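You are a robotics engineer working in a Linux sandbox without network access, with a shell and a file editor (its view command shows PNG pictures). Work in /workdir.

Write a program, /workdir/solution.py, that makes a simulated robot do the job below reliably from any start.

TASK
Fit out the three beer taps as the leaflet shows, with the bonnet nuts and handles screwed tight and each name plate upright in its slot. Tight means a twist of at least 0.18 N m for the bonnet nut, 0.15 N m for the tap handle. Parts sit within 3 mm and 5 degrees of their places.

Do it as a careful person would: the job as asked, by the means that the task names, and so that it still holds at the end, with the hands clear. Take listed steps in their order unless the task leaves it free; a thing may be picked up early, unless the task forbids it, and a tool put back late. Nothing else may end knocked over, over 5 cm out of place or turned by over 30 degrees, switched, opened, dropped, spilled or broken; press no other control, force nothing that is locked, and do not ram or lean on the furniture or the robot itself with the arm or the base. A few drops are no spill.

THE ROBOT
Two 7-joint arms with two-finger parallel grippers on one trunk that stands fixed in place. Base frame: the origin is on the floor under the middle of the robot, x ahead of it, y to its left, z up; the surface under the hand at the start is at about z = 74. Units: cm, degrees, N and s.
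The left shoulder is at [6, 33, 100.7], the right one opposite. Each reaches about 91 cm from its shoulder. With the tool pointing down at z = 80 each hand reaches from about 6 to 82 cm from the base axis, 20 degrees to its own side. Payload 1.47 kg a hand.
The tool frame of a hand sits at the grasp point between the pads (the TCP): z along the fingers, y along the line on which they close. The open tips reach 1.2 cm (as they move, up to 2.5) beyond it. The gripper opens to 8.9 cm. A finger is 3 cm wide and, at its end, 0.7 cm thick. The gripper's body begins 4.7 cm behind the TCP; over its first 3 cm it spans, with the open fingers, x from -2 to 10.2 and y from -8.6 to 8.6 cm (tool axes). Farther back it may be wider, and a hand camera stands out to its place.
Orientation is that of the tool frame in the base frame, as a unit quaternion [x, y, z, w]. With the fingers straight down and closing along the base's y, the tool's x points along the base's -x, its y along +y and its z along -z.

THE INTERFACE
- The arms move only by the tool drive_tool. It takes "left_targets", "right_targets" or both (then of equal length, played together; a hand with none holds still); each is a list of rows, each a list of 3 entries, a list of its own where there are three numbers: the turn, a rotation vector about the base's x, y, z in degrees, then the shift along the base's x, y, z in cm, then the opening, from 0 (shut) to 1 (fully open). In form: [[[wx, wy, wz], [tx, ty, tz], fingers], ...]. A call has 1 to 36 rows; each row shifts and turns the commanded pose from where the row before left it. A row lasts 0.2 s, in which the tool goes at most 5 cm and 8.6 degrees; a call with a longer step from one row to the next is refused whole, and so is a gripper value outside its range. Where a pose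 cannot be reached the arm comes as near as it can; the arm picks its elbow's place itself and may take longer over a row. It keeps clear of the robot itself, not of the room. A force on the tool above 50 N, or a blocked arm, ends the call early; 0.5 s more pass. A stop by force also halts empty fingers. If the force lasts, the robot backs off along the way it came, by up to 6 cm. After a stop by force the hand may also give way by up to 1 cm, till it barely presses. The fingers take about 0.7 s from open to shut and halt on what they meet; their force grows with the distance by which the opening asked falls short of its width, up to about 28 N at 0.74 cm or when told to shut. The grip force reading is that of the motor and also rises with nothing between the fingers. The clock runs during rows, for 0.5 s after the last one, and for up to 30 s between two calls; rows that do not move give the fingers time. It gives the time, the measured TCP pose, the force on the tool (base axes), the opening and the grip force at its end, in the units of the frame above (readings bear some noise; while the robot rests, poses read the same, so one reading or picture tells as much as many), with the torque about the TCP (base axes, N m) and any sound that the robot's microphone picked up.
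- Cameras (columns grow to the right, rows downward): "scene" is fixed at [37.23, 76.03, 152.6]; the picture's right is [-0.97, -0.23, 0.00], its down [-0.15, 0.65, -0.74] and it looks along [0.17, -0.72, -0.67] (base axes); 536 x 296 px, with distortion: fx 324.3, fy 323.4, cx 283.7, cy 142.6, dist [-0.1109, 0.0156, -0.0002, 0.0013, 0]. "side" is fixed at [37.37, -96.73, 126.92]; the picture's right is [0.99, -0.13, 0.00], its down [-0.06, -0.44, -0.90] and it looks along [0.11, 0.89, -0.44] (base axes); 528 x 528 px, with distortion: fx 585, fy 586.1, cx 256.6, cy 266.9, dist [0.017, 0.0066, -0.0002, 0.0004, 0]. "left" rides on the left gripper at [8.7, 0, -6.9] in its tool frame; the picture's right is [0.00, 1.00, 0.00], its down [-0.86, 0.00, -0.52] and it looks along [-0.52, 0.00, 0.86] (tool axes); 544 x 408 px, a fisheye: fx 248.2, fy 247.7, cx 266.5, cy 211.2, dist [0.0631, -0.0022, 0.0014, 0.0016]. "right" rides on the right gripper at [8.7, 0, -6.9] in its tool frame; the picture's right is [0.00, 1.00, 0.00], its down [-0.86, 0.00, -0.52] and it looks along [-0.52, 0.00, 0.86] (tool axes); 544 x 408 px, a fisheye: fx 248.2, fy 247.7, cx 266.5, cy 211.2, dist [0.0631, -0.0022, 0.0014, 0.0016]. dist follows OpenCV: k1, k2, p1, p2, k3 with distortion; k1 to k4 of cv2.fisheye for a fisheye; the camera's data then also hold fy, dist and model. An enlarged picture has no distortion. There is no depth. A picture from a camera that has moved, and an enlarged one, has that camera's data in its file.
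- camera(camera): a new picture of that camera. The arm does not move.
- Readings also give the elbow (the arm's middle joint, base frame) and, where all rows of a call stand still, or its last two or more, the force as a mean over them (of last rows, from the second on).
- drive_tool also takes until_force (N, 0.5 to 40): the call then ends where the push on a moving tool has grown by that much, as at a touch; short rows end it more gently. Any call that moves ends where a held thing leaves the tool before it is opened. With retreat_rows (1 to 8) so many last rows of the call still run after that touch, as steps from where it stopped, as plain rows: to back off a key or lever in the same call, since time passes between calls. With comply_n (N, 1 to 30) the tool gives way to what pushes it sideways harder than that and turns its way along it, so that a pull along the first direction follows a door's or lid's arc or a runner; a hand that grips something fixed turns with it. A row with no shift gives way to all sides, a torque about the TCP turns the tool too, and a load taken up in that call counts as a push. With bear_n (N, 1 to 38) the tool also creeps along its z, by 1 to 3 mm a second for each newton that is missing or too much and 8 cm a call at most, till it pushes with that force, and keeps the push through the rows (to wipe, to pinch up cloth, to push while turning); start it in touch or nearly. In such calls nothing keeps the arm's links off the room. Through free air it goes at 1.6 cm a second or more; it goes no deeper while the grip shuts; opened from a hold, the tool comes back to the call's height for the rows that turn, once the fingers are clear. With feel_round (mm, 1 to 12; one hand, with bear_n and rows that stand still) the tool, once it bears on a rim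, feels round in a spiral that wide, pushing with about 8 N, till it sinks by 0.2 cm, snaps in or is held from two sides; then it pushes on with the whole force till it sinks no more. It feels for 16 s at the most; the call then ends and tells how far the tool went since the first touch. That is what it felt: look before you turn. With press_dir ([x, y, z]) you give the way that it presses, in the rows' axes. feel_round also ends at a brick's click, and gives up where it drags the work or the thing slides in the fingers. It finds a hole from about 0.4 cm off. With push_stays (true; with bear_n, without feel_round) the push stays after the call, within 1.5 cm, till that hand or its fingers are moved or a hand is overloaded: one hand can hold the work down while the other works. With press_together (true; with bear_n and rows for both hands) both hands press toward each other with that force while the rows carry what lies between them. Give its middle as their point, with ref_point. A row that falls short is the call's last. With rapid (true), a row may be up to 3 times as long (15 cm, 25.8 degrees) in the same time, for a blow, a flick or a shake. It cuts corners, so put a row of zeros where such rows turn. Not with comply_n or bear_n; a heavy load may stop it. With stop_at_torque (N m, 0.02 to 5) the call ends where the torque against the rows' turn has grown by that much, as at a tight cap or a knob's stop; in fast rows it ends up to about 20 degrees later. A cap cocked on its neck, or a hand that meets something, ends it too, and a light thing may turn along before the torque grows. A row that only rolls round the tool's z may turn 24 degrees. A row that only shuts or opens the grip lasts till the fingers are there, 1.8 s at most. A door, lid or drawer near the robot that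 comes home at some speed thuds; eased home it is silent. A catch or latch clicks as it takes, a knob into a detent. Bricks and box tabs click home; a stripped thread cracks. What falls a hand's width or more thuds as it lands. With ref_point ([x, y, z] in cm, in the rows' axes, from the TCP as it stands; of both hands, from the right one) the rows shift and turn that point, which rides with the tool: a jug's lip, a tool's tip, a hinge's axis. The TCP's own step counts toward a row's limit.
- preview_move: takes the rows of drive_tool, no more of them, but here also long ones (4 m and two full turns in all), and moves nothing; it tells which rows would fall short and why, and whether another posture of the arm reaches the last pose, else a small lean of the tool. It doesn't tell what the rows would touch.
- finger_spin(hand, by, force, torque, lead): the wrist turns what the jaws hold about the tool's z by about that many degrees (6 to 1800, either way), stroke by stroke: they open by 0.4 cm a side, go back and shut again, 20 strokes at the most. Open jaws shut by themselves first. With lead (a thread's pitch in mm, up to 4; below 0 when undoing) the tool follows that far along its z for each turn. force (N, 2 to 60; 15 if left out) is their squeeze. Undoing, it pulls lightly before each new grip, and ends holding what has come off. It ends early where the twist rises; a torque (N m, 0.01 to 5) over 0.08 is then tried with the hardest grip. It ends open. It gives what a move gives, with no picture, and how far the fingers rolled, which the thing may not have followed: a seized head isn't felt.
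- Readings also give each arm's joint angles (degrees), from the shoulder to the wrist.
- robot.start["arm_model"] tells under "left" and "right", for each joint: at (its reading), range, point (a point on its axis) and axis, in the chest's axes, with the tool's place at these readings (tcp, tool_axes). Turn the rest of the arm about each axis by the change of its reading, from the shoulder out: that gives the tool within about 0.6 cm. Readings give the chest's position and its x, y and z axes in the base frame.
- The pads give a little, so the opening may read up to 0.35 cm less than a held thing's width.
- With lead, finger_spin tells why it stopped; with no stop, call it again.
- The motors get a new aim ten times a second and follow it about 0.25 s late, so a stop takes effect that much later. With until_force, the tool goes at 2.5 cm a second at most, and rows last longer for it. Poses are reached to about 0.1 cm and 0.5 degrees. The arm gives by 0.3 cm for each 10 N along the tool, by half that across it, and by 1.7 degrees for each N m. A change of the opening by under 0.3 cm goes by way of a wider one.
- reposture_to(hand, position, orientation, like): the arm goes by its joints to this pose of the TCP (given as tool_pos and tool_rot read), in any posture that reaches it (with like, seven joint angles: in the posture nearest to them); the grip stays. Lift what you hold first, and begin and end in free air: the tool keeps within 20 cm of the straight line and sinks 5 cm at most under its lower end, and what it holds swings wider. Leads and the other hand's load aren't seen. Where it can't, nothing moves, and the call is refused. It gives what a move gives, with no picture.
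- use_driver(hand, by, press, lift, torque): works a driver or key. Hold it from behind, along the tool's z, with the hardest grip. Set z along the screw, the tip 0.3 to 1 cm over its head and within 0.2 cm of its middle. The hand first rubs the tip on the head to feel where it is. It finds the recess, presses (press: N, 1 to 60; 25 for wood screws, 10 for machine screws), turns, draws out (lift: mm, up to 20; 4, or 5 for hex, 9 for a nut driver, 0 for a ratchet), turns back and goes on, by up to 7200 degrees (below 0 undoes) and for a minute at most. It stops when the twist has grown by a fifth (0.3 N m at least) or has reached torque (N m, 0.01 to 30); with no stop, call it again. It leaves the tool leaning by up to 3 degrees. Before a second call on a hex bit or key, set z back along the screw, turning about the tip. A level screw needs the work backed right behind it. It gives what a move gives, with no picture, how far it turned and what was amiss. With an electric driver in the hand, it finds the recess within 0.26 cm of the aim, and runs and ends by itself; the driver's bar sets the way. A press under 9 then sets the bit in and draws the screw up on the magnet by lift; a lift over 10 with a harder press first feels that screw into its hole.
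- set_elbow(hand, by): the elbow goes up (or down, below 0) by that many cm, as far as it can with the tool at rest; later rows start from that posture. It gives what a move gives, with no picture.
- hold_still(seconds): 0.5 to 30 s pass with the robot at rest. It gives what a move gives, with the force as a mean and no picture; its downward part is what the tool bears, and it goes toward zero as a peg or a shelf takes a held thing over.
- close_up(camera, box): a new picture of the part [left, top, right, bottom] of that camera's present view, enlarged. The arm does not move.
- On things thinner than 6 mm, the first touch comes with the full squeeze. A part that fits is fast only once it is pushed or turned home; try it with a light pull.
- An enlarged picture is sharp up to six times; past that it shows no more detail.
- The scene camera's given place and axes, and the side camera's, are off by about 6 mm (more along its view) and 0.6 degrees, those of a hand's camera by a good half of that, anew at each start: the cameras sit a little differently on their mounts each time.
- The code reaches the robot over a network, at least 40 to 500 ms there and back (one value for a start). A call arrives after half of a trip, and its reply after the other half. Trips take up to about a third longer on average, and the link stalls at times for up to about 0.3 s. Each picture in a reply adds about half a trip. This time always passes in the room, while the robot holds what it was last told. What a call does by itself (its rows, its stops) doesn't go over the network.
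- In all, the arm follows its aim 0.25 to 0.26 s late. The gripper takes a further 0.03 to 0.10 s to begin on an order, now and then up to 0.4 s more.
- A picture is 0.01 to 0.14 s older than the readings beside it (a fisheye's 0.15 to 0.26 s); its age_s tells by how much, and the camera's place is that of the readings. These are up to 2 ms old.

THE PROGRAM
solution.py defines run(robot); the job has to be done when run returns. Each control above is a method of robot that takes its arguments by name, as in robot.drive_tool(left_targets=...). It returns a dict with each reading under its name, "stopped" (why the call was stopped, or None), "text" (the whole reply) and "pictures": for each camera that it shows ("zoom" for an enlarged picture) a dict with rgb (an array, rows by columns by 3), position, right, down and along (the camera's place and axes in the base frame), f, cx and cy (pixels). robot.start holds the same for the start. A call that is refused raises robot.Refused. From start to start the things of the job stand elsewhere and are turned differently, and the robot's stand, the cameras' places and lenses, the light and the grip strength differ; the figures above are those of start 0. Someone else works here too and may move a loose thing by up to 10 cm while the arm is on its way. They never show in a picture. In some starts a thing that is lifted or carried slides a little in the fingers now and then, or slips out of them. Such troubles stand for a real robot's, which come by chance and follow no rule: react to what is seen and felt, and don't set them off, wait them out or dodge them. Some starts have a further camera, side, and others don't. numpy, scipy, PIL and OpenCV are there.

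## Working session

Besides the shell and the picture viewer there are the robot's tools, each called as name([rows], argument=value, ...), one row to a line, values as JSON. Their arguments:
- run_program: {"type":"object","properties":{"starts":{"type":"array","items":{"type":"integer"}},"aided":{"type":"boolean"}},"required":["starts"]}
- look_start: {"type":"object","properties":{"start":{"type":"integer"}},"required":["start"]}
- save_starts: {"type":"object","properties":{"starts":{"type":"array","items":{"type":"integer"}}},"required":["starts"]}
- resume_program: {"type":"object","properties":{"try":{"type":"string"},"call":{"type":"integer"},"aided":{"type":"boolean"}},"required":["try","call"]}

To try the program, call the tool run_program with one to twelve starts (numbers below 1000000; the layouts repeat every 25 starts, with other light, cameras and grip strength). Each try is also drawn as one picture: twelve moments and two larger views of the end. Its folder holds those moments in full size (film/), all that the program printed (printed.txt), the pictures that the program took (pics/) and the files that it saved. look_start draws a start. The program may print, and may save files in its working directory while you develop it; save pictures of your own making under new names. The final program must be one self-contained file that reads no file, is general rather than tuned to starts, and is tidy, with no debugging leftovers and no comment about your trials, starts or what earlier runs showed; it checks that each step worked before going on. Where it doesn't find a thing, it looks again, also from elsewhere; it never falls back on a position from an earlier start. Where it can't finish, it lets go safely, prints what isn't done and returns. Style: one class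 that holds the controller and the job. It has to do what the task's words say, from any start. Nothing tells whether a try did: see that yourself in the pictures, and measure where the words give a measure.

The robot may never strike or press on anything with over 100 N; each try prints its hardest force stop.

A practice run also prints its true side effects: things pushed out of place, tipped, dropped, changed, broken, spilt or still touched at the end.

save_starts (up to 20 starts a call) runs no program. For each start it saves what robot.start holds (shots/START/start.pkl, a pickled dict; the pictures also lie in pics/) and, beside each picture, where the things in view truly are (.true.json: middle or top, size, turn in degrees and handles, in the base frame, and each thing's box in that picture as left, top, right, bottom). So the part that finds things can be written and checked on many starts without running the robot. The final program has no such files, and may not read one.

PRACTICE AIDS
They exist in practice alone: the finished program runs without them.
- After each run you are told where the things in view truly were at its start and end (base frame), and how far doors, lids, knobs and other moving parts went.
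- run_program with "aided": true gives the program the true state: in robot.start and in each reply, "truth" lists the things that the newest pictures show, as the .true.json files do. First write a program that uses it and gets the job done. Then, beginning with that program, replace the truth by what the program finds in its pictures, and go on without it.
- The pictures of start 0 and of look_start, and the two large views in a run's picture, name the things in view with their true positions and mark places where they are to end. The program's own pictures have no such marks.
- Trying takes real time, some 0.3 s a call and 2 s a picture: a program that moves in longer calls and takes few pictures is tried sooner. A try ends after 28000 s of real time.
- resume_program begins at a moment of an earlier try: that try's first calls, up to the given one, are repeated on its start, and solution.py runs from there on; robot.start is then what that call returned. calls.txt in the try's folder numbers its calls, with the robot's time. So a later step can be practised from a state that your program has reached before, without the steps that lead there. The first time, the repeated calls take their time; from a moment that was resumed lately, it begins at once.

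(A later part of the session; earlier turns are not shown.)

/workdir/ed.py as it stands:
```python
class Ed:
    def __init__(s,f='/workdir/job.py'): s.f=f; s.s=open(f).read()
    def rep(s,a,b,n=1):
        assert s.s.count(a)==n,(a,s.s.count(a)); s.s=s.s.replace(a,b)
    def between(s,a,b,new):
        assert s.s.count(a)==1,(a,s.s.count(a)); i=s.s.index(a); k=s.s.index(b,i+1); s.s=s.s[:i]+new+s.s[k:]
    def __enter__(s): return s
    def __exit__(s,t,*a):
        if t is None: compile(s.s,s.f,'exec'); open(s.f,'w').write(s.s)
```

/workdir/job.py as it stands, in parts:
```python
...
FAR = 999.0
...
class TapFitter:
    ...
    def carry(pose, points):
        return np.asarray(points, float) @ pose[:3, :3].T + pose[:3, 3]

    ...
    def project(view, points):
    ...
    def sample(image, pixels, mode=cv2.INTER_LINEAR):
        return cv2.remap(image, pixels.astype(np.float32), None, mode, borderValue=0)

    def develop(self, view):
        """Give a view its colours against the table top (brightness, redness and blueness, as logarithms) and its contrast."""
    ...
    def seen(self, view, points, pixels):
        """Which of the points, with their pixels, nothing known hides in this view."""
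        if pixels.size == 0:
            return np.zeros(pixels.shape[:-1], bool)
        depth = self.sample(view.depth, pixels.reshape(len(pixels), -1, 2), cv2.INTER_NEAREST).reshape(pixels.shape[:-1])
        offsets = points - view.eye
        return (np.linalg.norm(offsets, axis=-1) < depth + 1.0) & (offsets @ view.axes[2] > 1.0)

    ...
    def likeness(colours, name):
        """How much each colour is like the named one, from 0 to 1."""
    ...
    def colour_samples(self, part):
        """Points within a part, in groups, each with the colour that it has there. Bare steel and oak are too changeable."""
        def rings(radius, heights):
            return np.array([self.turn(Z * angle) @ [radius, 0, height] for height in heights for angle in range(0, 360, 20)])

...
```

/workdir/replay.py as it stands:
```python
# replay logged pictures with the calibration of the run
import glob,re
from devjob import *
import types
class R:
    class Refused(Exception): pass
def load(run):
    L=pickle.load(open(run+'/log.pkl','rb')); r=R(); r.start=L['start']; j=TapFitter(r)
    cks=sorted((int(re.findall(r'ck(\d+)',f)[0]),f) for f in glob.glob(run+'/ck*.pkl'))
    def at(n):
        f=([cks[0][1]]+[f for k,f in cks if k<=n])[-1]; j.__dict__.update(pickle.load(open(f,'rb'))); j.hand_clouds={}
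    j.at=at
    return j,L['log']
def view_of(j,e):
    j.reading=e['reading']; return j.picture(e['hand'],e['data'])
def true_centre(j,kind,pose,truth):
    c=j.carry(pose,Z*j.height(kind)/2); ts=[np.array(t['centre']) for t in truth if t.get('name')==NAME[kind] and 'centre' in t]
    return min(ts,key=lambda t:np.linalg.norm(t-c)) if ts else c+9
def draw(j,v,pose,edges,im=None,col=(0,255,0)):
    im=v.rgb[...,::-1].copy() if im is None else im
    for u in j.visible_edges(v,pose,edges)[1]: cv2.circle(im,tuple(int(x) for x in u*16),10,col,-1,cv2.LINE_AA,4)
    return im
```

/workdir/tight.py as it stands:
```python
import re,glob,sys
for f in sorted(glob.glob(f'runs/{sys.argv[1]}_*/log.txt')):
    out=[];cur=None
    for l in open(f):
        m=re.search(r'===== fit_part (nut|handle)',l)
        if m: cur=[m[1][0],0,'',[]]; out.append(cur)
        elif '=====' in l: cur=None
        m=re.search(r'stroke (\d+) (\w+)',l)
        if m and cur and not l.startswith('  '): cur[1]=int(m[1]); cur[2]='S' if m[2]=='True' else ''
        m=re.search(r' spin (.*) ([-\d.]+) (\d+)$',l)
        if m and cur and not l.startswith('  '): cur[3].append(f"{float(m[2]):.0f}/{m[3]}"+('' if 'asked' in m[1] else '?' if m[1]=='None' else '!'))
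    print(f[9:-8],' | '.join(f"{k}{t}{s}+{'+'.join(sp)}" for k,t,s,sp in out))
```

```bash
cd /workdir; cat > col4.py <<'E'
from replay import *
for run,ns in (('runs/037_start159',(757,725)),('runs/037_start163',(354,)),('runs/037_start151',(443,))):
    j,L=load(run)
    for e in L:
        if e.get('kind') and e['n'] in ns:
            k=e['kind']; j.at(e['n']); v=j.develop(view_of(j,e)); pose=e['pose']; v.depth[:]=FAR
            for name,pts in j.colour_samples(SimpleNamespace(kind=k,colour='blue' if k=='handle' else 'black')):
                pts=j.carry(pose,pts[pts[:,:2]@j.carry(np.linalg.inv(pose),v.eye)[:2]>=0])[None]; px=j.project(v,pts); s=j.seen(v,pts,px)
                c=j.sample(v.colours,px)[s]
                print(run,e['n'],name,round(s.mean(),2),round(j.likeness(c,name).mean(),2),np.percentile(c,[20,50,80],axis=0).round(2).tolist())
# nuts as collars
import collections
out=[]
for run in sorted(glob.glob('runs/037_*'))[:8]:
    j,L=load(run)
    for e in L:
        if e.get('kind')=='nut' and not e['held'] and e['pose'][2,3]<81:
            j.at(e['n']); v=j.develop(view_of(j,e)); pose=e['pose']; v.depth[:]=FAR
            name,pts=j.colour_samples(SimpleNamespace(kind='collar',colour='black'))[0]
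            pts=j.carry(pose,pts[pts[:,:2]@j.carry(np.linalg.inv(pose),v.eye)[:2]>=0])[None]; px=j.project(v,pts); s=j.seen(v,pts,px)
            c=j.sample(v.colours,px)[s]
            if len(c): out.append((round(float(j.likeness(c,name).mean()),2),np.median(c,0).round(2).tolist()))
print(sorted(out)[-6:], sorted(x[1][0] for x in out))
E
python3 col4.py; sed -n '1129,1161p' job.py
```

```text
runs/037_start159 725 black 1.0 0.23 [[-1.2, -0.12, 0.01], [-0.91, -0.06, 0.14], [0.04, -0.01, 0.21]]
runs/037_start159 757 black 1.0 0.21 [[-1.69, -0.12, -0.02], [-1.26, -0.05, 0.17], [-0.37, 0.02, 0.21]]
runs/037_start163 354 black 1.0 0.31 [[-0.71, -0.13, 0.05], [-0.57, -0.1, 0.19], [-0.51, -0.03, 0.23]]
runs/037_start151 443 black 1.0 0.36 [[-1.13, -0.13, -0.0], [-0.95, -0.09, 0.18], [-0.57, 0.0, 0.23]]
[(0.1, [0.07000000029802322, -0.15000000596046448, 0.25]), (0.13, [-0.27000001072883606, -0.009999999776482582, 0.019999999552965164]), (0.2, [-0.5400000214576721, -0.11999999731779099, 0.20999999344348907]), (0.33, [-0.44999998807907104, -0.11999999731779099, 0.23000000417232513]), (0.45, [-0.6399999856948853, -0.10999999940395355, 0.2199999988079071]), (0.82, [-1.2100000381469727, -0.07999999821186066, 0.1599999964237213])] [-1.2100000381469727, -0.7099999785423279, -0.6399999856948853, -0.5400000214576721, -0.5299999713897705, -0.44999998807907104, -0.36000001430511475, -0.33000001311302185, -0.28999999165534973, -0.27000001072883606, -0.25, -0.23999999463558197, -0.20999999344348907, -0.20000000298023224, -0.17000000178813934, -0.1599999964237213, -0.1599999964237213, -0.14000000059604645, -0.12999999523162842, -0.11999999731779099, -0.10999999940395355, -0.09000000357627869, -0.05999999865889549, -0.05999999865889549, -0.05000000074505806, -0.03999999910593033, -0.019999999552965164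, 0.0, 0.07000000029802322, 0.12999999523162842, 0.12999999523162842, 0.1599999964237213, 0.17000000178813934, 0.20000000298023224, 0.20999999344348907, 0.36000001430511475]
    def measure(self, views, part, any_way=False):
        """Correct the pose of a resting part from enlarged pictures. Returns whether it was there."""
        def edges_at(pose):
            return self.edges_of(part.kind, 1.4 if part.kind == "plate" and pose[2, 2] > 0.9 else -1)

        def searched(guess, reach, step, yaws):
            turns = part.kind in BOXES or abs(guess[2, 2]) < 0.9
            step *= 1.9 if turns else 1
            return self.search(views, edges_at(guess), self.around(guess, reach, step, yaws if turns else [0]), step)

        def fitted(near, views, wide=False):
            loose = part.kind not in RINGS and (abs(near[2, 2]) < 0.9 or any_way and part.kind in BOXES)
            spread = [0.5, 0.5, 0.3, 3, 3, 3] if loose else [0.5, 0.5, 0.03, 0.1, 0.1, 3]
            return self.fit(views, edges_at(near), lambda values: self.nudged(near, values[:3], values[3:]), spread,
                            (0.4, 0.3) * wide + (0.2, 0.12, 0.08))

        guesses = self.guesses(part, views[0].eye, any_way)
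        if any_way:
            found = [searched(guess, 0.8 + 0.7 * abs(guess[2, 2]) if part.kind in RINGS else 2.8, 0.1, (-4, 0, 4)) for guess in guesses]
            nears = [pose for pose, _ in sorted(found, key=lambda pair: -pair[1])[:36]]
        else:
            nears = [searched(guess, 1.3, 0.08, np.arange(-6, 6.1, 1.5))[0] for guess in guesses]
        results = [fitted(near, views, wide=any_way and part.kind not in RINGS) for near in nears]
        if len(views) > 1:
            results = [(pose, np.mean([fitted(pose, [view])[1] for view in views])) for pose, _ in results]
        pose, share = max(results, key=lambda result: result[1])
        for view in views:
            self.seen_at(view, part, pose, edges_at(pose), share)
        if share < KINDS[part.kind].sure or not any(self.has_colours(view, pose, self.colour_samples(part)[:1]) for view in views):
            return False
        part.pose = pose
        return True
```

```bash
cd /workdir; python3 - <<'E'
from ed import Ed
with Ed() as e:
    e.rep('''"ferrule": (-76, 34, 0.1, 9, -9, 9), "pale": (0, 999, 0, 0.1, 0.2, 9),''','''"ferrule": (-76, 34, 0.1, 9, -9, 9), "gloss": (115, 85, 0.03, 0.45, -9, -0.5),
    "pale": (0, 999, 0, 0.1, 0.2, 9),''')
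    e.rep('''        return [(part.colour, rings(0.72, (0.15, 0.4, 0.65)))] * (part.kind in ("washer", "collar"))''',
'''        names = {"washer": ["orange"], "collar": ["gloss"]}.get(part.kind, [])
        return [(name, rings(0.72, (0.15, 0.4, 0.65))) for name in names]''')
E
python3 col4.py | cut -c1-100; sed -n '1,97p' job.py
```

```text
runs/037_start159 725 gloss 1.0 0.34 [[-1.2, -0.12, 0.01], [-0.91, -0.06, 0.14], [0.04, -0.01, 0.21]
runs/037_start159 757 gloss 1.0 0.24 [[-1.69, -0.12, -0.02], [-1.26, -0.05, 0.17], [-0.37, 0.02, 0.2
runs/037_start163 354 gloss 1.0 0.62 [[-0.71, -0.13, 0.05], [-0.57, -0.1, 0.19], [-0.51, -0.03, 0.23
runs/037_start151 443 gloss 1.0 0.52 [[-1.13, -0.13, -0.0], [-0.95, -0.09, 0.18], [-0.57, 0.0, 0.23]
[(0.17, [0.07000000029802322, -0.15000000596046448, 0.25]), (0.22, [-0.27000001072883606, -0.0099999
"""Fit out three beer taps: rail, name plates, ball washers, bonnet nuts, collars and handles.

Lengths are in cm, angles in degrees, and poses are 4 x 4 matrices in the base frame.
"""
import contextlib
import itertools
import math
from collections import namedtuple
from types import SimpleNamespace

import cv2
import numpy as np
from scipy.ndimage import gaussian_filter1d
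from scipy.spatial.transform import Rotation

HANDS = ("left", "right")
SIDE = {"left": 1, "right": -1}
X, Y, Z = IDENTITY = np.eye(3)
FULL_OPENING = 8.88
MOUNT = np.array([8.68, 0.0, -7.0])
LENS_AXES = np.array([[0.0, 1.0, 0.0], [-0.856, 0.0, -0.517], [-0.517, 0.0, 0.856]])
# The wrist lies behind the TCP and beside the tool's axis, needs so much room, and gets so far from the shoulder.
WRIST_BACK, WRIST_ASIDE, WRIST_ROOM, REACH = 24.7, 7.6, 7.0, 64.2

TABLE = 74.0
WORKSPACE = ((20, -65), (95, 80))
FAR = 999.0

# The block's frame has its origin on the table under its middle; the taps point along -x.
BLOCK = np.array([2.68, 16.9, 5.0])
DOWEL = np.array([0.0, 15.2, 11.2])
LEVER = np.array([-7.9, 0.0, 13.0])
CHANNEL = -6.5
TABLE_EDGE = -31.0
TAPS = {"red": 10.0, "green": 0.0, "blue": -10.0}
PEG_BOARD = np.array([6.0, 8.0, 0.45])
PEG = np.array([3.7, 5.3, 3.0])
RACK = np.array([6.5, 9.0, 0.3])

RINGS = ("washer", "nut", "collar")
ORDER = ("rail", "plate", *RINGS, "handle")

# Half sizes of the flat parts, and radius and height along the profile of the turned ones.
BOXES = {"rail": np.array([2.7, 17.4, 0.8]), "plate": np.array([0.25, 3.0, 3.0])}
PROFILES = {
    "washer": np.array([(0.55, 0.4), (0.55, 0), (0.84, 0), (0.84, 0.77), (0.55, 0.77), (0.55, 0.4)]),
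    "collar": np.array([(0.55, 0.5), (0.55, 0), (0.93, 0), (0.93, 1.08), (0.55, 1.08), (0.55, 0.5)]),
    "nut": np.array([(1.14, 1.0), (1.14, 0), (1.34, 0), (1.34, 1.6), (1.1, 2.0), (0.56, 2.0), (0.56, 1.0)]),
    "handle": np.array([(0.5, 0), (0.94, 0), (0.94, 1.6), (1.04, 2.4), (0.93, 3.3), (1.06, 5.0), (1.26, 6.8), (1.4, 7.8),
                        (1.39, 8.6), (1.18, 9.2), (0.8, 9.5), (0, 9.5)])}
PLATE_CORNER = 1.8
# The turns in which a part can rest: upright, lying, and those that only lead to upright by way of lying.
RESTS = {"rail": [0 * Z], "plate": [0 * Z, Y * 90, X * 90, X * 180], "washer": [0 * Z, Y * 90], "collar": [0 * Z, Y * 90],
         "nut": [0 * Z, Y * 90, Y * 180], "handle": [0 * Z, Y * 86.5]}

# For each kind of part: its width between the pads, the height on it at which they hold and the least that they may
# reach, the radius of a close look, the point to watch while it is held, the share of its edges that a picture has to
# bear out while it is loose and once it is seated, where its foot is put, and the push for that.
Kind = namedtuple("Kind", "width hold floor view watch sure seated seat push")
KINDS = {
    "rail": Kind(5.4, 0.8, 0.15, 12.0, Z * 1.6, 0.65, 0.65, np.array([0, 0, 10.0]), 12),
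    "plate": Kind(6.0, 3.8, 2.3, 5.0, Z * 2.5, 0.55, 0.55, np.array([0, 0, 10.0]), 8),
    "washer": Kind(1.7, 0.45, 0.12, 2.5, Z * 0.4, 0.6, 0.55, np.array([LEVER[0], 0, 8.8]), 8),
    "nut": Kind(2.7, 0.9, 0.3, 3.0, Z * 1.0, 0.6, 0.6, np.array([LEVER[0], 0, 8.65]), 8),
    "collar": Kind(1.87, 0.6, 0.2, 2.5, Z * 0.5, 0.72, 0.55, np.array([LEVER[0], 0, 9.95]), 8),
    "handle": Kind(2.8, 8.1, 5.0, 6.0, Z * 4.5, 0.68, 0.68, np.array([LEVER[0], 0, 11.7]), 4)}

# For each thread: the TCP's height over the foot while turning, the pitch, the turns to the seat, and the twist asked.
Thread = namedtuple("Thread", "grip pitch turns tight")
THREADS = {"nut": Thread(2.9, 0.108, 6.1, 0.18), "handle": Thread(8.5, 0.155, 4.1, 0.15)}
# The squeeze and the twist over and above that, for one try after the other: a weak grip slips before the higher ones.
TIGHTENING = [(15, 0.1), (60, 0.08), (60, 0.05), (60, 0.04), (60, 0.04), (60, 0.03)]

# A way to get at a part: the hand, the tool's pose at the part, and the tool's shift or the part's poses that follow.
Plan = namedtuple("Plan", "hand pose shift way", defaults=(None, ()))

HOVER = 7.0
SLACK = 1.1
PARKING = np.array([34.0, 52.0, 106.0])

# Camera stations of the left hand (the right one's are mirrored): eye, target and the turn of the hand to prefer.
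STATIONS = [((38, 42, 113), (42, 42, 74), 120), ((72, 42, 115), (70, 42, 74), 180),
            ((74, 13, 115), (70, 13, 74), 150), ((38, 11, 113), (44, 11, 74), 70)]
# The same in the block's frame.
BLOCK_STATIONS = [((-24, 6, 26), (-5, 3, 7), 60), ((2, 4, 36), (-2, 5, 10), 180), ((-10, 24, 30), (-3, 8, 10), -90)]
SEARCH_STATIONS = [((-24, 42, 36), (-18, 40, 0)), ((-24, 12, 36), (-16, 12, 0)), ((-6, 6, 36), (-6, 6, 0)),
                   ((8, 12, 38), (8, 12, 0)), ((6, 40, 38), (4, 40, 0))]

# Against the table top: hue, its spread, least and most strength, least and most brightness.
COLOURS = {
    "red": (5, 20, 0.22, 9, -9, 9), "green": (-163, 30, 0.16, 9, -9, 9), "blue": (115, 25, 0.33, 9, -9, 9),
    "orange": (-30, 20, 0.22, 9, -9, 9), "brass": (-72, 24, 0.24, 9, -9, 0), "oak": (-66, 22, 0.09, 0.3, -0.6, 9),
    "walnut": (72, 24, 0.07, 0.25, -0.9, 0.1), "steel": (120, 30, 0.09, 0.35, -0.75, 9),
    "paper": (120, 30, 0.08, 0.35, -0.4, 9), "black": (115, 55, 0.05, 0.4, -9, -0.6),
    "ferrule": (-76, 34, 0.1, 9, -9, 9), "gloss": (115, 85, 0.03, 0.45, -9, -0.5),
    "pale": (0, 999, 0, 0.1, 0.2, 9), "table": (0, 999, 0, 0.06, -9, 9)}
```

```bash
cd /workdir; python3 - <<'E'
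from ed import Ed
with Ed() as e:
    e.rep('''"gloss": (115, 85, 0.03, 0.45, -9, -0.5),''','''"dark": (0, 999, 0, 9, -9, -0.5),''')
    e.rep('''"collar": ["gloss"]''','''"collar": ["dark"]''')
E
python3 col4.py | cut -c1-100; cp job.py job_v10.py; cp wrap.py solution.py; cat wrap.py
```

```text
runs/037_start159 725 dark 1.0 0.65 [[-1.2, -0.12, 0.01], [-0.91, -0.06, 0.14], [0.04, -0.01, 0.21]]
runs/037_start159 757 dark 1.0 0.68 [[-1.69, -0.12, -0.02], [-1.26, -0.05, 0.17], [-0.37, 0.02, 0.21
runs/037_start163 354 dark 1.0 0.72 [[-0.71, -0.13, 0.05], [-0.57, -0.1, 0.19], [-0.51, -0.03, 0.23]
runs/037_start151 443 dark 1.0 0.89 [[-1.13, -0.13, -0.0], [-0.95, -0.09, 0.18], [-0.57, 0.0, 0.23]]
[(0.41, [-0.5400000214576721, -0.11999999731779099, 0.20999999344348907]), (0.44, [-0.44999998807907
import sys; sys.path.insert(0,'/workdir')
from devjob import *
def run(robot): go(robot)
```

run_program(starts=[166,167,168,169,170,171,172,173,174,155,156,157])

```text
start 166: the program ran to its end; ended at 1253 s after 567 calls; force stops 0; side effects: none; picture: runs/038_start166/film.png
truly, at the start (base frame, cm): slotted oak rail middle [37.0, -11.1, 74.8], turned 90.0 degrees; ball washer middle [37.0, 26.1, 74.4], turned -135.0 degrees; lever collar middle [64.2, -2.0, 74.5], turned 148.0 degrees; name plate middle [62.0, -36.0, 77.6], turned -90.0 degrees; ball washer middle [42.6, 9.6, 74.4], turned -179.0 degrees; lever collar middle [48.1, 42.7, 74.5], turned -26.0 degrees; name plate middle [52.0, -26.0, 77.6], turned -90.0 degrees; ball washer middle [39.8, 15.0, 74.4], turned 94.0 degrees; lever collar middle [44.4, 2.5, 74.5], turned -126.0 degrees; name plate middle [57.0, -31.0, 77.6], turned -90.0 degrees; bonnet nut middle [44.0,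 -35.0, 75.0], turned 141.0 degrees; tap handle middle [41.2, 31.1, 78.7], turned 54.0 degrees; bonnet nut middle [49.9, -5.5, 75.0], turned 116.0 degrees; tap handle middle [66.6, 9.4, 78.7], turned -90.0 degrees; bonnet nut middle [69.8, -27.6, 75.0], turned -152.0 degrees; tap handle middle [32.6, 13.2, 78.7], turned -91.0 degrees
truly, at the end (base frame, cm): slotted oak rail middle [59.7, 1.0, 84.8], turned 90.0 degrees; ball washer middle [51.8, 11.0, 83.2], turned -138.0 degrees; lever collar middle [51.8, -9.0, 84.5], turned 148.0 degrees; name plate middle [59.7, 10.9, 87.0], turned -91.0 degrees; ball washer middle [51.8, -8.9, 83.2], turned -178.0 degrees; lever collar middle [51.8, 11.1, 84.5], turned -26.0 degrees; name plate middle [59.7, 1.0, 87.0], turned -90.0 degrees; ball washer middle [51.7, 1.1, 83.2], turned 95.0 degrees; lever collar middle [51.9, 1.0, 84.5], turned -125.0 degrees; name plate middle [59.7, -9.0, 87.0], turned -90.0 degrees; bonnet nut middle [51.8, -9.0, 83.0], turned 120.0 degrees; tap handle middle [51.8, 11.0, 89.8], turned 17.0 degrees; bonnet nut middle [51.8, 11.0, 83.0], turned 96.0 degrees; tap handle middle [51.8, 1.0, 89.8], turned -111.0 degrees; bonnet nut middle [51.8, 1.0, 83.0], turned -177.0 degrees; tap handle middle [51.8, -9.0, 89.8], turned -108.0 degrees

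start 167: the program ran to its end; ended at 1301 s after 562 calls; force stops 0; side effects: none; picture: runs/038_start167/film.png
truly, at the start (base frame, cm): slotted oak rail middle [40.3, 11.7, 74.8], turned -87.0 degrees; ball washer middle [31.9, 5.1, 74.4], turned -171.0 degrees; lever collar middle [64.8, 22.7, 74.5], turned -11.0 degrees; name plate middle [62.0, -31.0, 77.6], turned -90.0 degrees; ball washer middle [54.4, 12.4, 74.4], turned -71.0 degrees; lever collar middle [46.7, 48.8, 74.5], turned 19.0 degrees; name plate middle [52.0, -21.0, 77.6], turned -90.0 degrees; ball washer middle [41.6, 44.8, 74.4], turned 132.0 degrees; lever collar middle [28.5, 25.9, 74.5], turned -21.0 degrees; name plate middle [57.0, -26.0, 77.6], turned -90.0 degrees; bonnet nut middle [65.5, -18.5, 75.0], turned 35.0 degrees; tap handle middle [49.7, 25.2, 78.7], turned 134.0 degrees; bonnet nut middle [49.7, 0.5, 75.0], turned 160.0 degrees; tap handle middle [47.1, 44.1, 78.7], turned 161.0 degrees; bonnet nut middle [54.2, -44.4, 75.0], turned 123.0 degrees; tap handle middle [56.0, 36.0, 79.6], turned -68.0 degrees
truly, at the end (base frame, cm): slotted oak rail middle [59.7, 6.1, 84.8], turned -90.0 degrees; ball washer middle [51.8, -4.0, 83.2], turned -171.0 degrees; lever collar middle [51.8, -3.9, 84.5], turned -12.0 degrees; name plate middle [59.6, 16.1, 87.0], turned 90.0 degrees; ball washer middle [51.8, 6.0, 83.2], turned -75.0 degrees; lever collar middle [51.8, 16.1, 84.5], turned 19.0 degrees; name plate middle [59.7, 6.0, 87.0], turned -90.0 degrees; ball washer middle [51.8, 16.1, 83.2], turned 132.0 degrees; lever collar middle [51.8, 6.1, 84.5], turned -21.0 degrees; name plate middle [59.8, -4.0, 87.0], turned -90.0 degrees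; bonnet nut middle [51.8, 6.0, 83.0], turned 15.0 degrees; tap handle middle [51.8, 16.0, 89.8], turned 114.0 degrees; bonnet nut middle [51.8, 16.0, 83.0], turned 137.0 degrees; tap handle middle [51.8, 6.0, 89.8], turned 145.0 degrees; bonnet nut middle [51.8, -4.0, 83.0], turned 105.0 degrees; tap handle middle [51.8, -4.0, 89.8], turned -83.0 degrees

start 168: the program ran to its end; ended at 1683 s after 663 calls; force stops 0; side effects: none; picture: runs/038_start168/film.png
truly, at the start (base frame, cm): slotted oak rail middle [63.3, -4.3, 74.8], turned -93.0 degrees; ball washer middle [75.1, 22.2, 74.4], turned 102.0 degrees; lever collar middle [40.8, 32.1, 74.5], turned 81.0 degrees; name plate middle [72.0, -46.0, 77.6], turned -90.0 degrees; ball washer middle [56.7, 7.4, 74.4], turned 154.0 degrees; lever collar middle [43.7, -1.0, 74.5], turned 153.0 degrees; name plate middle [62.0, -36.0, 77.6], turned -90.0 degrees; ball washer middle [53.4, 1.7, 74.4], turned -72.0 degrees; lever collar middle [75.0, 7.4, 74.5], turned -53.0 degrees; name plate middle [67.0, -41.0, 77.6], turned -90.0 degrees; bonnet nut middle [54.8, -31.2, 75.0], turned 16.0 degrees; tap handle middle [69.0, 19.8, 79.6], turned 176.0 degrees; bonnet nut middle [80.3, -33.8, 75.0], turned 15.0 degrees; tap handle middle [44.9, 24.1, 78.7], turned -138.0 degrees; bonnet nut middle [53.3, -14.1, 75.0], turned 15.0 degrees; tap handle middle [56.7, 29.8, 78.7], turned -88.0 degrees
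truly, at the end (base frame, cm): slotted oak rail middle [69.8, -8.9, 84.8], turned -90.0 degrees; ball washer middle [61.8, 1.1, 83.2], turned 102.0 degrees; lever collar middle [61.9, 1.0, 84.5], turned 82.0 degrees; name plate middle [69.6, 1.1, 87.0], turned -90.0 degrees; ball washer middle [61.8, -18.9, 83.2], turned 155.0 degrees; lever collar middle [61.9, -19.0, 84.5], turned 154.0 degrees; name plate middle [69.8, -8.9, 87.0], turned -90.0 degrees; ball washer middle [61.8, -8.9, 83.2], turned -70.0 degrees; name plate middle [69.8, -18.9, 87.0], turned -90.0 degrees; bonnet nut middle [61.8, 1.0, 83.0], turned -7.0 degrees; tap handle middle [61.8, 1.0, 89.8], turned 160.0 degrees; bonnet nut middle [61.8, -9.0, 83.0], turned -8.0 degrees; tap handle middle [61.8, -9.0, 89.8], turned -147.0 degrees; bonnet nut middle [61.8, -19.0, 83.0], turned -11.0 degrees; tap handle middle [61.8, -19.0, 89.8], turned -125.0 degrees

start 169: the program ran to its end; ended at 1566 s after 585 calls; force stops 0; side effects: none; picture: runs/038_start169/film.png
truly, at the start (base frame, cm): slotted oak rail middle [40.6, 21.1, 74.8], turned -89.0 degrees; ball washer middle [39.5, 52.0, 74.4], turned -55.0 degrees; name plate middle [67.0, -21.0, 77.6], turned -90.0 degrees; ball washer middle [57.2, 18.6, 74.4], turned -8.0 degrees; lever collar middle [47.5, 43.6, 74.5], turned 136.0 degrees; name plate middle [57.0, -11.0, 77.6], turned -90.0 degrees; ball washer middle [38.2, 46.1, 74.4], turned -163.0 degrees; lever collar middle [52.5, 23.8, 74.5], turned -161.0 degrees; name plate middle [62.0, -16.0, 77.6], turned -90.0 degrees; bonnet nut middle [77.7, 17.1, 75.0], turned 98.0 degrees; tap handle middle [63.6, 61.6, 78.7], turned 154.0 degrees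; bonnet nut middle [47.8, -2.5, 75.0], turned 40.0 degrees; tap handle middle [55.1, 48.0, 78.7], turned 25.0 degrees; bonnet nut middle [84.3, -6.6, 75.0], turned 180.0 degrees; tap handle middle [50.3, 53.8, 78.7], turned 172.0 degrees
truly, at the end (base frame, cm): slotted oak rail middle [64.6, 16.1, 84.8], turned -90.0 degrees; ball washer middle [56.8, 26.1, 83.2], turned -44.0 degrees; lever collar middle [56.8, 5.9, 84.5], turned -155.0 degrees; name plate middle [64.6, 26.0, 87.0], turned -90.0 degrees; ball washer middle [56.9, 6.0, 83.2], turned -4.0 degrees; lever collar middle [56.8, 26.0, 84.5], turned 135.0 degrees; name plate middle [64.7, 16.0, 87.0], turned -90.0 degrees; ball washer middle [56.8, 15.9, 83.2], turned -148.0 degrees; lever collar middle [56.7, 16.0, 84.5], turned -160.0 degrees; name plate middle [64.6, 6.1, 87.0], turned -90.0 degrees; bonnet nut middle [56.8, 26.0, 83.0], turned 78.0 degrees; tap handle middle [56.8, 26.0, 89.8], turned 139.0 degrees; bonnet nut middle [56.8, 16.0, 83.0], turned 24.0 degrees; tap handle middle [56.8, 16.0, 89.8], turned 9.0 degrees; bonnet nut middle [56.8, 6.0, 83.0], turned 159.0 degrees; tap handle middle [56.8, 6.0, 89.8], turned 156.0 degrees

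start 170: the program ran to its end; ended at 3368 s after 1354 calls; force stops 0; side effects: none; picture: runs/038_start170/film.png
truly, at the start (base frame, cm): slotted oak rail middle [36.4, -0.8, 74.8], turned 80.0 degrees; lever collar middle [46.3, 31.5, 74.5], turned -9.0 degrees; name plate middle [62.0, -26.0, 77.6], turned -90.0 degrees; ball washer middle [39.8, 21.3, 74.4], turned -7.0 degrees; lever collar middle [41.1, 25.0, 74.5], turned 50.0 degrees; name plate middle [52.0, -16.0, 77.6], turned -90.0 degrees; ball washer middle [45.4, 41.6, 74.4], turned -147.0 degrees; lever collar middle [40.1, 41.8, 74.5], turned -121.0 degrees; name plate middle [57.0, -21.0, 77.6], turned -90.0 degrees; bonnet nut middle [47.9, -16.6, 75.0], turned -44.0 degrees; tap handle middle [57.0, 40.0, 79.6], turned 62.0 degrees; bonnet nut middle [52.5, 6.6, 75.0], turned 96.0 degrees; tap handle middle [45.6, 53.0, 78.7], turned -123.0 degrees; bonnet nut middle [49.4, -5.8, 75.0], turned 124.0 degrees; tap handle middle [33.0, 29.4, 78.7], turned -140.0 degrees
truly, at the end (base frame, cm): slotted oak rail middle [59.7, 11.0, 84.8], turned 90.0 degrees; lever collar middle [51.9, 11.0, 84.5], turned -8.0 degrees; name plate middle [59.7, 21.0, 87.0], turned 89.0 degrees; ball washer middle [51.8, 11.1, 83.2], turned -7.0 degrees; lever collar middle [51.7, 1.0, 84.5], turned 50.0 degrees; name plate middle [59.7, 11.0, 87.0], turned -90.0 degrees; ball washer middle [51.8, 21.0, 83.2], turned -147.0 degrees; lever collar middle [51.8, 20.9, 84.5], turned -121.0 degrees; name plate middle [59.7, 1.0, 87.0], turned -90.0 degrees; bonnet nut middle [51.8, 1.0, 83.0], turned -67.0 degrees; tap handle middle [51.8, 21.0, 89.8], turned 42.0 degrees; bonnet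 nut middle [51.8, 21.0, 83.0], turned 79.0 degrees; tap handle middle [51.8, 11.0, 89.8], turned -141.0 degrees; bonnet nut middle [51.8, 11.0, 83.0], turned 102.0 degrees; tap handle middle [51.8, 1.0, 89.8], turned -157.0 degrees

start 171: the program ran to its end; ended at 1073 s after 501 calls; force stops 0; side effects: none; picture: runs/038_start171/film.png
truly, at the start (base frame, cm): slotted oak rail middle [38.7, -21.3, 74.8], turned -104.0 degrees; ball washer middle [40.6, 48.1, 74.4], turned 120.0 degrees; lever collar middle [71.2, 4.5, 74.5], turned -112.0 degrees; name plate middle [62.0, -36.0, 77.6], turned -90.0 degrees; ball washer middle [59.0, 43.1, 74.4], turned -90.0 degrees; lever collar middle [46.2, 10.8, 74.5], turned -100.0 degrees; name plate middle [52.0, -26.0, 77.6], turned -90.0 degrees; ball washer middle [42.7, 15.5, 74.4], turned -72.0 degrees; lever collar middle [33.4, 17.3, 74.5], turned 46.0 degrees; name plate middle [57.0, -31.0, 77.6], turned -90.0 degrees; bonnet nut middle [50.5, -12.3, 75.0], turned -124.0 degrees; tap handle middle [41.7, 29.9, 78.7], turned -103.0 degrees; bonnet nut middle [71.0, -11.0, 75.0], turned 75.0 degrees; tap handle middle [33.3, 11.0, 78.7], turned -43.0 degrees; bonnet nut middle [46.6, -42.7, 75.0], turned -13.0 degrees; tap handle middle [33.5, 33.7, 78.7], turned 82.0 degrees
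truly, at the end (base frame, cm): slotted oak rail middle [59.7, 0.9, 84.8], turned -90.0 degrees; ball washer middle [51.8, 10.9, 83.2], turned 122.0 degrees; lever collar middle [51.8, -9.1, 84.5], turned -112.0 degrees; name plate middle [59.8, 10.9, 87.0], turned -90.0 degrees; ball washer middle [51.8, 1.0, 83.2], turned -91.0 degrees; lever collar middle [51.8, 0.9, 84.5], turned -100.0 degrees; name plate middle [59.7, 1.0, 87.0], turned -90.0 degrees; ball washer middle [51.8, -8.9, 83.2], turned -74.0 degrees; lever collar middle [51.7, 11.0, 84.5], turned 47.0 degrees; name plate middle [59.6, -9.0, 87.0], turned -90.0 degrees; bonnet nut middle [51.8, 11.0, 83.0], turned -145.0 degrees; tap handle middle [51.8, 11.0, 89.8], turned -120.0 degrees; bonnet nut middle [51.8, 1.0, 83.0], turned 52.0 degrees; tap handle middle [51.8, 1.0, 89.8], turned -62.0 degrees; bonnet nut middle [51.8, -9.0, 83.0], turned -36.0 degrees; tap handle middle [51.8, -9.0, 89.8], turned 66.0 degrees

start 172: the program ran to its end; ended at 1212 s after 530 calls; force stops 0; side effects: none; picture: runs/038_start172/film.png
truly, at the start (base frame, cm): slotted oak rail middle [40.6, 1.4, 74.8], turned -95.0 degrees; ball washer middle [48.8, 18.1, 74.4], turned -25.0 degrees; lever collar middle [33.5, 14.5, 74.5], turned -131.0 degrees; name plate middle [62.0, -31.0, 77.6], turned -90.0 degrees; ball washer middle [32.9, 32.9, 74.4], turned -111.0 degrees; lever collar middle [51.2, 12.7, 74.5], turned -102.0 degrees; name plate middle [52.0, -21.0, 77.6], turned -90.0 degrees; ball washer middle [59.6, 47.4, 74.4], turned 104.0 degrees; lever collar middle [48.4, 22.2, 74.5], turned -138.0 degrees; name plate middle [57.0, -26.0, 77.6], turned -90.0 degrees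; bonnet nut middle [48.8, 0.4, 75.0], turned 59.0 degrees; tap handle middle [38.2, 31.8, 78.7], turned -148.0 degrees; bonnet nut middle [66.1, -23.5, 75.0], turned 80.0 degrees; tap handle middle [53.4, 44.6, 79.6], turned 30.0 degrees; bonnet nut middle [31.5, -3.3, 75.0], turned 125.0 degrees; tap handle middle [43.5, 29.3, 78.7], turned 159.0 degrees
truly, at the end (base frame, cm): slotted oak rail middle [59.7, 6.0, 84.8], turned -90.0 degrees; ball washer middle [51.9, -4.0, 83.2], turned -34.0 degrees; lever collar middle [51.7, 6.0, 84.5], turned -132.0 degrees; name plate middle [59.7, 16.0, 87.0], turned 90.0 degrees; ball washer middle [51.8, 6.0, 83.2], turned -94.0 degrees; lever collar middle [51.8, -3.9, 84.5], turned -99.0 degrees; name plate middle [59.7, 6.1, 87.0], turned -90.0 degrees; ball washer middle [51.7, 16.1, 83.2], turned 104.0 degrees; lever collar middle [51.7, 16.1, 84.5], turned -138.0 degrees; name plate middle [59.7, -3.9, 87.0], turned -90.0 degrees; bonnet nut middle [51.8, 16.0, 83.0], turned 38.0 degrees; tap handle middle [51.8, 16.0, 89.8], turned -165.0 degrees; bonnet nut middle [51.8, -4.0, 83.0], turned 57.0 degrees; tap handle middle [51.8, 6.0, 89.8], turned 11.0 degrees; bonnet nut middle [51.8, 6.0, 83.0], turned 101.0 degrees; tap handle middle [51.8, -4.0, 89.8], turned 142.0 degrees

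start 173: the program ran to its end; ended at 1337 s after 545 calls; force stops 0; side effects: none; picture: runs/038_start173/film.png
truly, at the start (base frame, cm): slotted oak rail middle [43.1, 18.4, 74.8], turned -91.0 degrees; ball washer middle [36.6, 44.9, 74.4], turned -86.0 degrees; lever collar middle [36.1, 20.2, 74.5], turned -1.0 degrees; name plate middle [67.0, -21.0, 77.6], turned -90.0 degrees; ball washer middle [51.1, 57.7, 74.4], turned 161.0 degrees; lever collar middle [38.1, 40.9, 74.5], turned 56.0 degrees; name plate middle [57.0, -11.0, 77.6], turned -90.0 degrees; ball washer middle [35.4, 27.5, 74.4], turned -139.0 degrees; lever collar middle [38.4, 55.1, 74.5], turned -144.0 degrees; name plate middle [62.0, -16.0, 77.6], turned -90.0 degrees; bonnet nut middle [82.8, -25.6, 75.0], turned 54.0 degrees; tap handle middle [55.9, 33.3, 78.7], turned -177.0 degrees; bonnet nut middle [35.5, 8.4, 75.0], turned -23.0 degrees; tap handle middle [77.0, 16.4, 78.7], turned 170.0 degrees; tap handle middle [57.4, 23.5, 78.7], turned 34.0 degrees
truly, at the end (base frame, cm): slotted oak rail middle [64.7, 16.1, 84.8], turned -90.0 degrees; ball washer middle [56.8, 16.1, 83.2], turned -85.0 degrees; lever collar middle [56.8, 6.0, 84.5], turned -1.0 degrees; name plate middle [64.7, 26.0, 87.0], turned -89.0 degrees; ball washer middle [56.8, 26.1, 83.2], turned 147.0 degrees; lever collar middle [56.8, 16.0, 84.5], turned 55.0 degrees; name plate middle [64.7, 16.0, 87.0], turned -90.0 degrees; ball washer middle [56.9, 6.0, 83.2], turned -141.0 degrees; lever collar middle [56.9, 26.0, 84.5], turned -145.0 degrees; name plate middle [64.7, 6.1, 87.0], turned 90.0 degrees; bonnet nut middle [56.8, 6.0, 83.0], turned 13.0 degrees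; tap handle middle [56.8, 26.0, 89.8], turned 165.0 degrees; bonnet nut middle [56.8, 26.0, 83.0], turned -47.0 degrees; tap handle middle [56.8, 16.0, 89.8], turned 148.0 degrees; bonnet nut middle [56.8, 16.0, 83.0], turned 10.0 degrees; tap handle middle [56.8, 6.0, 89.8], turned 17.0 degrees

start 174: the program ran to its end; ended at 1323 s after 548 calls; force stops 0; side effects: none; picture: runs/038_start174/film.png
truly, at the start (base frame, cm): slotted oak rail middle [45.3, -4.8, 74.8], turned -81.0 degrees; ball washer middle [44.7, 36.1, 74.4], turned -5.0 degrees; lever collar middle [54.1, 24.7, 74.5], turned -73.0 degrees; name plate middle [72.0, -36.0, 77.6], turned -90.0 degrees; ball washer middle [58.5, 40.0, 74.4], turned -95.0 degrees; lever collar middle [56.3, 45.1, 74.5], turned -146.0 degrees; name plate middle [62.0, -26.0, 77.6], turned -90.0 degrees; ball washer middle [57.4, 14.6, 74.4], turned -26.0 degrees; lever collar middle [50.5, 19.1, 74.5], turned -144.0 degrees; name plate middle [67.0, -31.0, 77.6], turned -90.0 degrees; bonnet nut middle [82.1, -29.4, 75.0], turned -41.0 degrees; tap handle middle [47.6, 24.5, 78.7], turned -18.0 degrees; bonnet nut middle [59.1, -12.5, 75.0], turned 154.0 degrees; tap handle middle [57.5, -3.4, 78.7], turned 11.0 degrees; bonnet nut middle [52.6, -44.5, 75.0], turned 32.0 degrees; tap handle middle [52.3, 34.0, 78.7], turned -3.0 degrees
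truly, at the end (base frame, cm): slotted oak rail middle [69.7, 1.0, 84.8], turned -90.0 degrees; ball washer middle [61.8, 1.1, 83.2], turned -5.0 degrees; lever collar middle [61.8, 1.1, 84.5], turned -76.0 degrees; name plate middle [69.7, 10.9, 87.0], turned 90.0 degrees; ball washer middle [61.8, 11.0, 83.2], turned -95.0 degrees; lever collar middle [61.8, 11.1, 84.5], turned -148.0 degrees; name plate middle [69.7, 1.0, 87.0], turned 90.0 degrees; ball washer middle [61.8, -9.0, 83.2], turned -25.0 degrees; lever collar middle [61.8, -9.0, 84.5], turned -136.0 degrees; name plate middle [69.7, -9.0, 87.0], turned -90.0 degrees; bonnet nut middle [61.8, 1.0, 83.0], turned -63.0 degrees; tap handle middle [61.8, 11.0, 89.8], turned -40.0 degrees; bonnet nut middle [61.8, 11.0, 83.0], turned 140.0 degrees; tap handle middle [61.8, 1.0, 89.8], turned -6.0 degrees; bonnet nut middle [61.8, -9.0, 83.0], turned 8.0 degrees; tap handle middle [61.8, -9.0, 89.8], turned -20.0 degrees

start 155: the program ran to its end; ended at 1792 s after 618 calls; force stops 0; side effects: none; picture: runs/038_start155/film.png
truly, at the start (base frame, cm): slotted oak rail middle [40.0, -0.7, 74.8], turned -87.0 degrees; ball washer middle [58.6, -5.0, 74.4], turned 140.0 degrees; lever collar middle [67.6, 49.6, 74.5], turned 32.0 degrees; name plate middle [67.0, -36.0, 77.6], turned -90.0 degrees; ball washer middle [60.9, 4.4, 74.4], turned 57.0 degrees; lever collar middle [70.1, 41.0, 74.5], turned 102.0 degrees; name plate middle [57.0, -26.0, 77.6], turned -90.0 degrees; ball washer middle [47.6, 24.4, 74.4], turned -15.0 degrees; lever collar middle [38.6, 29.0, 74.5], turned 39.0 degrees; name plate middle [62.0, -31.0, 77.6], turned -90.0 degrees; bonnet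 nut middle [48.5, -20.6, 75.0], turned 15.0 degrees; tap handle middle [44.7, 33.5, 78.7], turned -123.0 degrees; bonnet nut middle [43.9, -29.6, 75.0], turned 0.0 degrees; tap handle middle [69.0, 10.9, 78.7], turned -150.0 degrees; bonnet nut middle [83.9, -31.5, 75.0], turned -145.0 degrees; tap handle middle [48.8, 14.4, 78.7], turned 103.0 degrees
truly, at the end (base frame, cm): slotted oak rail middle [64.7, 1.0, 84.8], turned -90.0 degrees; ball washer middle [56.8, -9.0, 83.2], turned 140.0 degrees; lever collar middle [56.8, 11.0, 84.5], turned 40.0 degrees; name plate middle [64.7, 10.9, 87.0], turned 90.0 degrees; ball washer middle [56.7, 1.0, 83.2], turned 50.0 degrees; lever collar middle [56.7, 1.0, 84.5], turned 106.0 degrees; name plate middle [64.7, 0.9, 87.0], turned -90.0 degrees; ball washer middle [56.8, 11.1, 83.2], turned -16.0 degrees; lever collar middle [56.9, -9.0, 84.5], turned 39.0 degrees; name plate middle [64.6, -9.0, 87.0], turned -90.0 degrees; bonnet nut middle [56.8, 11.0, 83.0], turned -5.0 degrees; tap handle middle [56.8, 11.0, 89.8], turned -155.0 degrees; bonnet nut middle [56.8, 1.0, 83.0], turned -22.0 degrees; tap handle middle [56.8, 1.0, 89.8], turned -166.0 degrees; bonnet nut middle [56.8, -9.0, 83.0], turned -167.0 degrees; tap handle middle [56.8, -9.0, 89.8], turned 87.0 degrees

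start 156: the program ran to its end; ended at 1169 s after 530 calls; force stops 0; side effects: none; picture: runs/038_start156/film.png
truly, at the start (base frame, cm): slotted oak rail middle [35.8, 5.4, 74.8], turned 83.0 degrees; ball washer middle [46.8, 38.6, 74.4], turned -99.0 degrees; lever collar middle [44.4, 44.6, 74.5], turned -45.0 degrees; name plate middle [62.0, -36.0, 77.6], turned -90.0 degrees; ball washer middle [56.0, 23.4, 74.4], turned 76.0 degrees; lever collar middle [39.2, 33.8, 74.5], turned 36.0 degrees; name plate middle [52.0, -26.0, 77.6], turned -90.0 degrees; ball washer middle [42.6, 28.7, 74.4], turned 40.0 degrees; lever collar middle [47.9, 51.1, 74.5], turned -46.0 degrees; name plate middle [57.0, -31.0, 77.6], turned -90.0 degrees; bonnet nut middle [71.4, -19.8, 75.0], turned 110.0 degrees; tap handle middle [31.3, 29.3, 78.7], turned 71.0 degrees; bonnet nut middle [47.8, -18.9, 75.0], turned 10.0 degrees; tap handle middle [35.9, 36.8, 78.7], turned 10.0 degrees; bonnet nut middle [79.4, -23.4, 75.0], turned -151.0 degrees; tap handle middle [57.8, 40.6, 79.6], turned 28.0 degrees
truly, at the end (base frame, cm): slotted oak rail middle [59.8, 1.0, 84.8], turned 90.0 degrees; ball washer middle [51.8, 11.0, 83.2], turned -98.0 degrees; lever collar middle [51.8, 0.9, 84.5], turned -46.0 degrees; name plate middle [59.8, 11.0, 87.0], turned -90.0 degrees; ball washer middle [51.8, -8.9, 83.2], turned 75.0 degrees; lever collar middle [51.9, -9.0, 84.5], turned 35.0 degrees; name plate middle [59.8, 0.9, 87.0], turned -90.0 degrees; ball washer middle [51.8, 1.0, 83.2], turned 42.0 degrees; lever collar middle [51.8, 11.0, 84.5], turned -26.0 degrees; name plate middle [59.7, -9.0, 87.0], turned -90.0 degrees; bonnet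 nut middle [51.8, 1.0, 83.0], turned 71.0 degrees; tap handle middle [51.8, 11.0, 89.8], turned 51.0 degrees; bonnet nut middle [51.8, 11.0, 83.0], turned -10.0 degrees; tap handle middle [51.8, 1.0, 89.8], turned -7.0 degrees; bonnet nut middle [51.8, -9.0, 83.0], turned -173.0 degrees; tap handle middle [51.8, -9.0, 89.8], turned 12.0 degrees

start 157: the program ran to its end; ended at 1252 s after 558 calls; force stops 0; side effects: none; picture: runs/038_start157/film.png
truly, at the start (base frame, cm): slotted oak rail middle [33.5, 8.4, 74.8], turned -90.0 degrees; ball washer middle [25.9, -5.2, 74.4], turned 163.0 degrees; lever collar middle [37.6, 35.1, 74.5], turned -132.0 degrees; name plate middle [57.0, -36.0, 77.6], turned -90.0 degrees; ball washer middle [33.9, 41.6, 74.4], turned -47.0 degrees; lever collar middle [54.4, 23.3, 74.5], turned -124.0 degrees; name plate middle [47.0, -26.0, 77.6], turned -90.0 degrees; ball washer middle [36.7, 29.4, 74.4], turned -58.0 degrees; lever collar middle [39.5, 9.2, 74.5], turned -142.0 degrees; name plate middle [52.0, -31.0, 77.6], turned -90.0 degrees; bonnet nut middle [33.3, -14.1, 75.0], turned 160.0 degrees; tap handle middle [52.2, 45.8, 75.2], turned 175.0 degrees; bonnet nut middle [25.0, 7.8, 75.0], turned -134.0 degrees; tap handle middle [45.7, 7.6, 78.7], turned -116.0 degrees; bonnet nut middle [52.6, -41.4, 75.0], turned 18.0 degrees; tap handle middle [26.4, 18.4, 78.7], turned -152.0 degrees
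truly, at the end (base frame, cm): slotted oak rail middle [54.7, 1.1, 84.8], turned -90.0 degrees; ball washer middle [46.8, -8.9, 83.2], turned -159.0 degrees; lever collar middle [46.7, 11.0, 84.5], turned -137.0 degrees; name plate middle [54.8, 11.0, 87.0], turned -90.0 degrees; ball washer middle [46.9, 11.1, 83.2], turned -46.0 degrees; lever collar middle [46.7, 1.0, 84.5], turned -126.0 degrees; name plate middle [54.7, 1.1, 87.0], turned -90.0 degrees; ball washer middle [46.8, 1.0, 83.2], turned -60.0 degrees; lever collar middle [46.8, -8.9, 84.5], turned -139.0 degrees; name plate middle [54.6, -8.9, 87.0], turned -90.0 degrees; bonnet nut middle [46.8, 1.0, 83.0], turned 144.0 degrees; tap handle middle [46.8, 11.0, 89.8], turned 121.0 degrees; bonnet nut middle [46.8, 11.0, 83.0], turned -154.0 degrees; tap handle middle [46.8, 1.0, 89.8], turned -132.0 degrees; bonnet nut middle [46.8, -9.0, 83.0], turned 3.0 degrees; tap handle middle [46.8, -9.0, 89.8], turned -168.0 degrees
```

```bash
cd /workdir; for d in runs/038_*; do echo "== $d $(grep -c . $d/printed.txt) $(grep -i 'not done' $d/printed.txt | head -3)"; grep -E '^#' $d/log.txt | grep SETBACK | cut -c1-130; done; python3 tight.py 038 2>&1 | tail -14 | cut -c1-200
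```

```text
== runs/038_start155 0 
== runs/038_start156 0 
#354 t816.0 SETBACK the collar was not between the fingers
== runs/038_start157 0 
#176 t374.7 SETBACK the washer slipped out
== runs/038_start166 0 
#53 t125.4 SETBACK the fingers met something beside the collar
== runs/038_start167 0 
== runs/038_start168 0 
== runs/038_start169 0 
== runs/038_start170 0 
#137 t363.5 SETBACK the plate did not go home
#218 t567.5 SETBACK no free way for the right arm
#288 t761.7 SETBACK the plate did not come up
#366 t1000.3 SETBACK the plate did not go home
#470 t1260.3 SETBACK the plate did not go home
#684 t1847.6 SETBACK the plate did not go home
#796 t2174.5 SETBACK the plate was not between the fingers
#809 t2222.9 SETBACK no free way for the right arm
#858 t2333.2 SETBACK the plate was not between the fingers
#1048 t2746.8 SETBACK the nut is not seen in the fingers
#1078 t2792.6 SETBACK the nut is not seen in the fingers
#1204 t3030.6 SETBACK the handle slipped out
== runs/038_start171 0 
== runs/038_start172 0 
== runs/038_start173 0 
== runs/038_start174 0 
#117 t307.3 SETBACK the plate slipped out
start155 n2096+360/4?+360/5?+17/2 | n2096+360/5?+360/5?+356/10?+291/4 | n2096+360/4?+360/5?+21/2 | h1376+138/3 | h1376+112/4 | h1376+112/3
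start156 n2096+87/3 | n2096+87/3 | n2096+314/10 | h1376+119/3 | h1376+112/3 | h1376+137/3
start157 n2096+360/4?+22/2 | n2096+88/3 | n2096+159/3 | h1376+112/4 | h1376+87/3 | h1376+112/4
start166 n2092+87/3 | n2096+87/3 | n2096+113/3 | h1376+88/3 | h1376+88/3 | h1376+113/3
start167 n2096+138/3 | n2096+109/3 | n2096+88/3 | h1376+95/3 | h1376+113/3 | h1377+88/3
start168 n2096+112/3 | n2096+88/3 | n2096+64/3 | h1376+88/3 | h1376+87/3 | h1376+88/3
start169 n2096+320/4 | n2096+360/3?+1/2 | n2096+360/6?+1/2 | h1376+177/4 | h1376+138/3 | h1376+137/3
start170 n2096+88/3 | n2096+88/3 | n2096+88/3 | h1377+95/3 | h1376+88/3 | h1376+88/3
start171 n2096+164/3 | n2096+87/3 | n2096+112/3 | h1376+87/3 | h1376+87/3 | h1376+112/3
start172 n2096+137/3 | n2096+112/3 | n2097+113/3 | h1376+88/3 | h1376+88/3 | h1376+112/3
start173 n2096+113/3 | n2096+88/3 | n2096+63/3 | h1376+94/3 | h1376+95/3 | h1377+88/3
start174 n2096+87/3 | n2096+109/3 | n2096+88/3 | h1376+88/3 | h1377+87/3 | h1377+87/3
```

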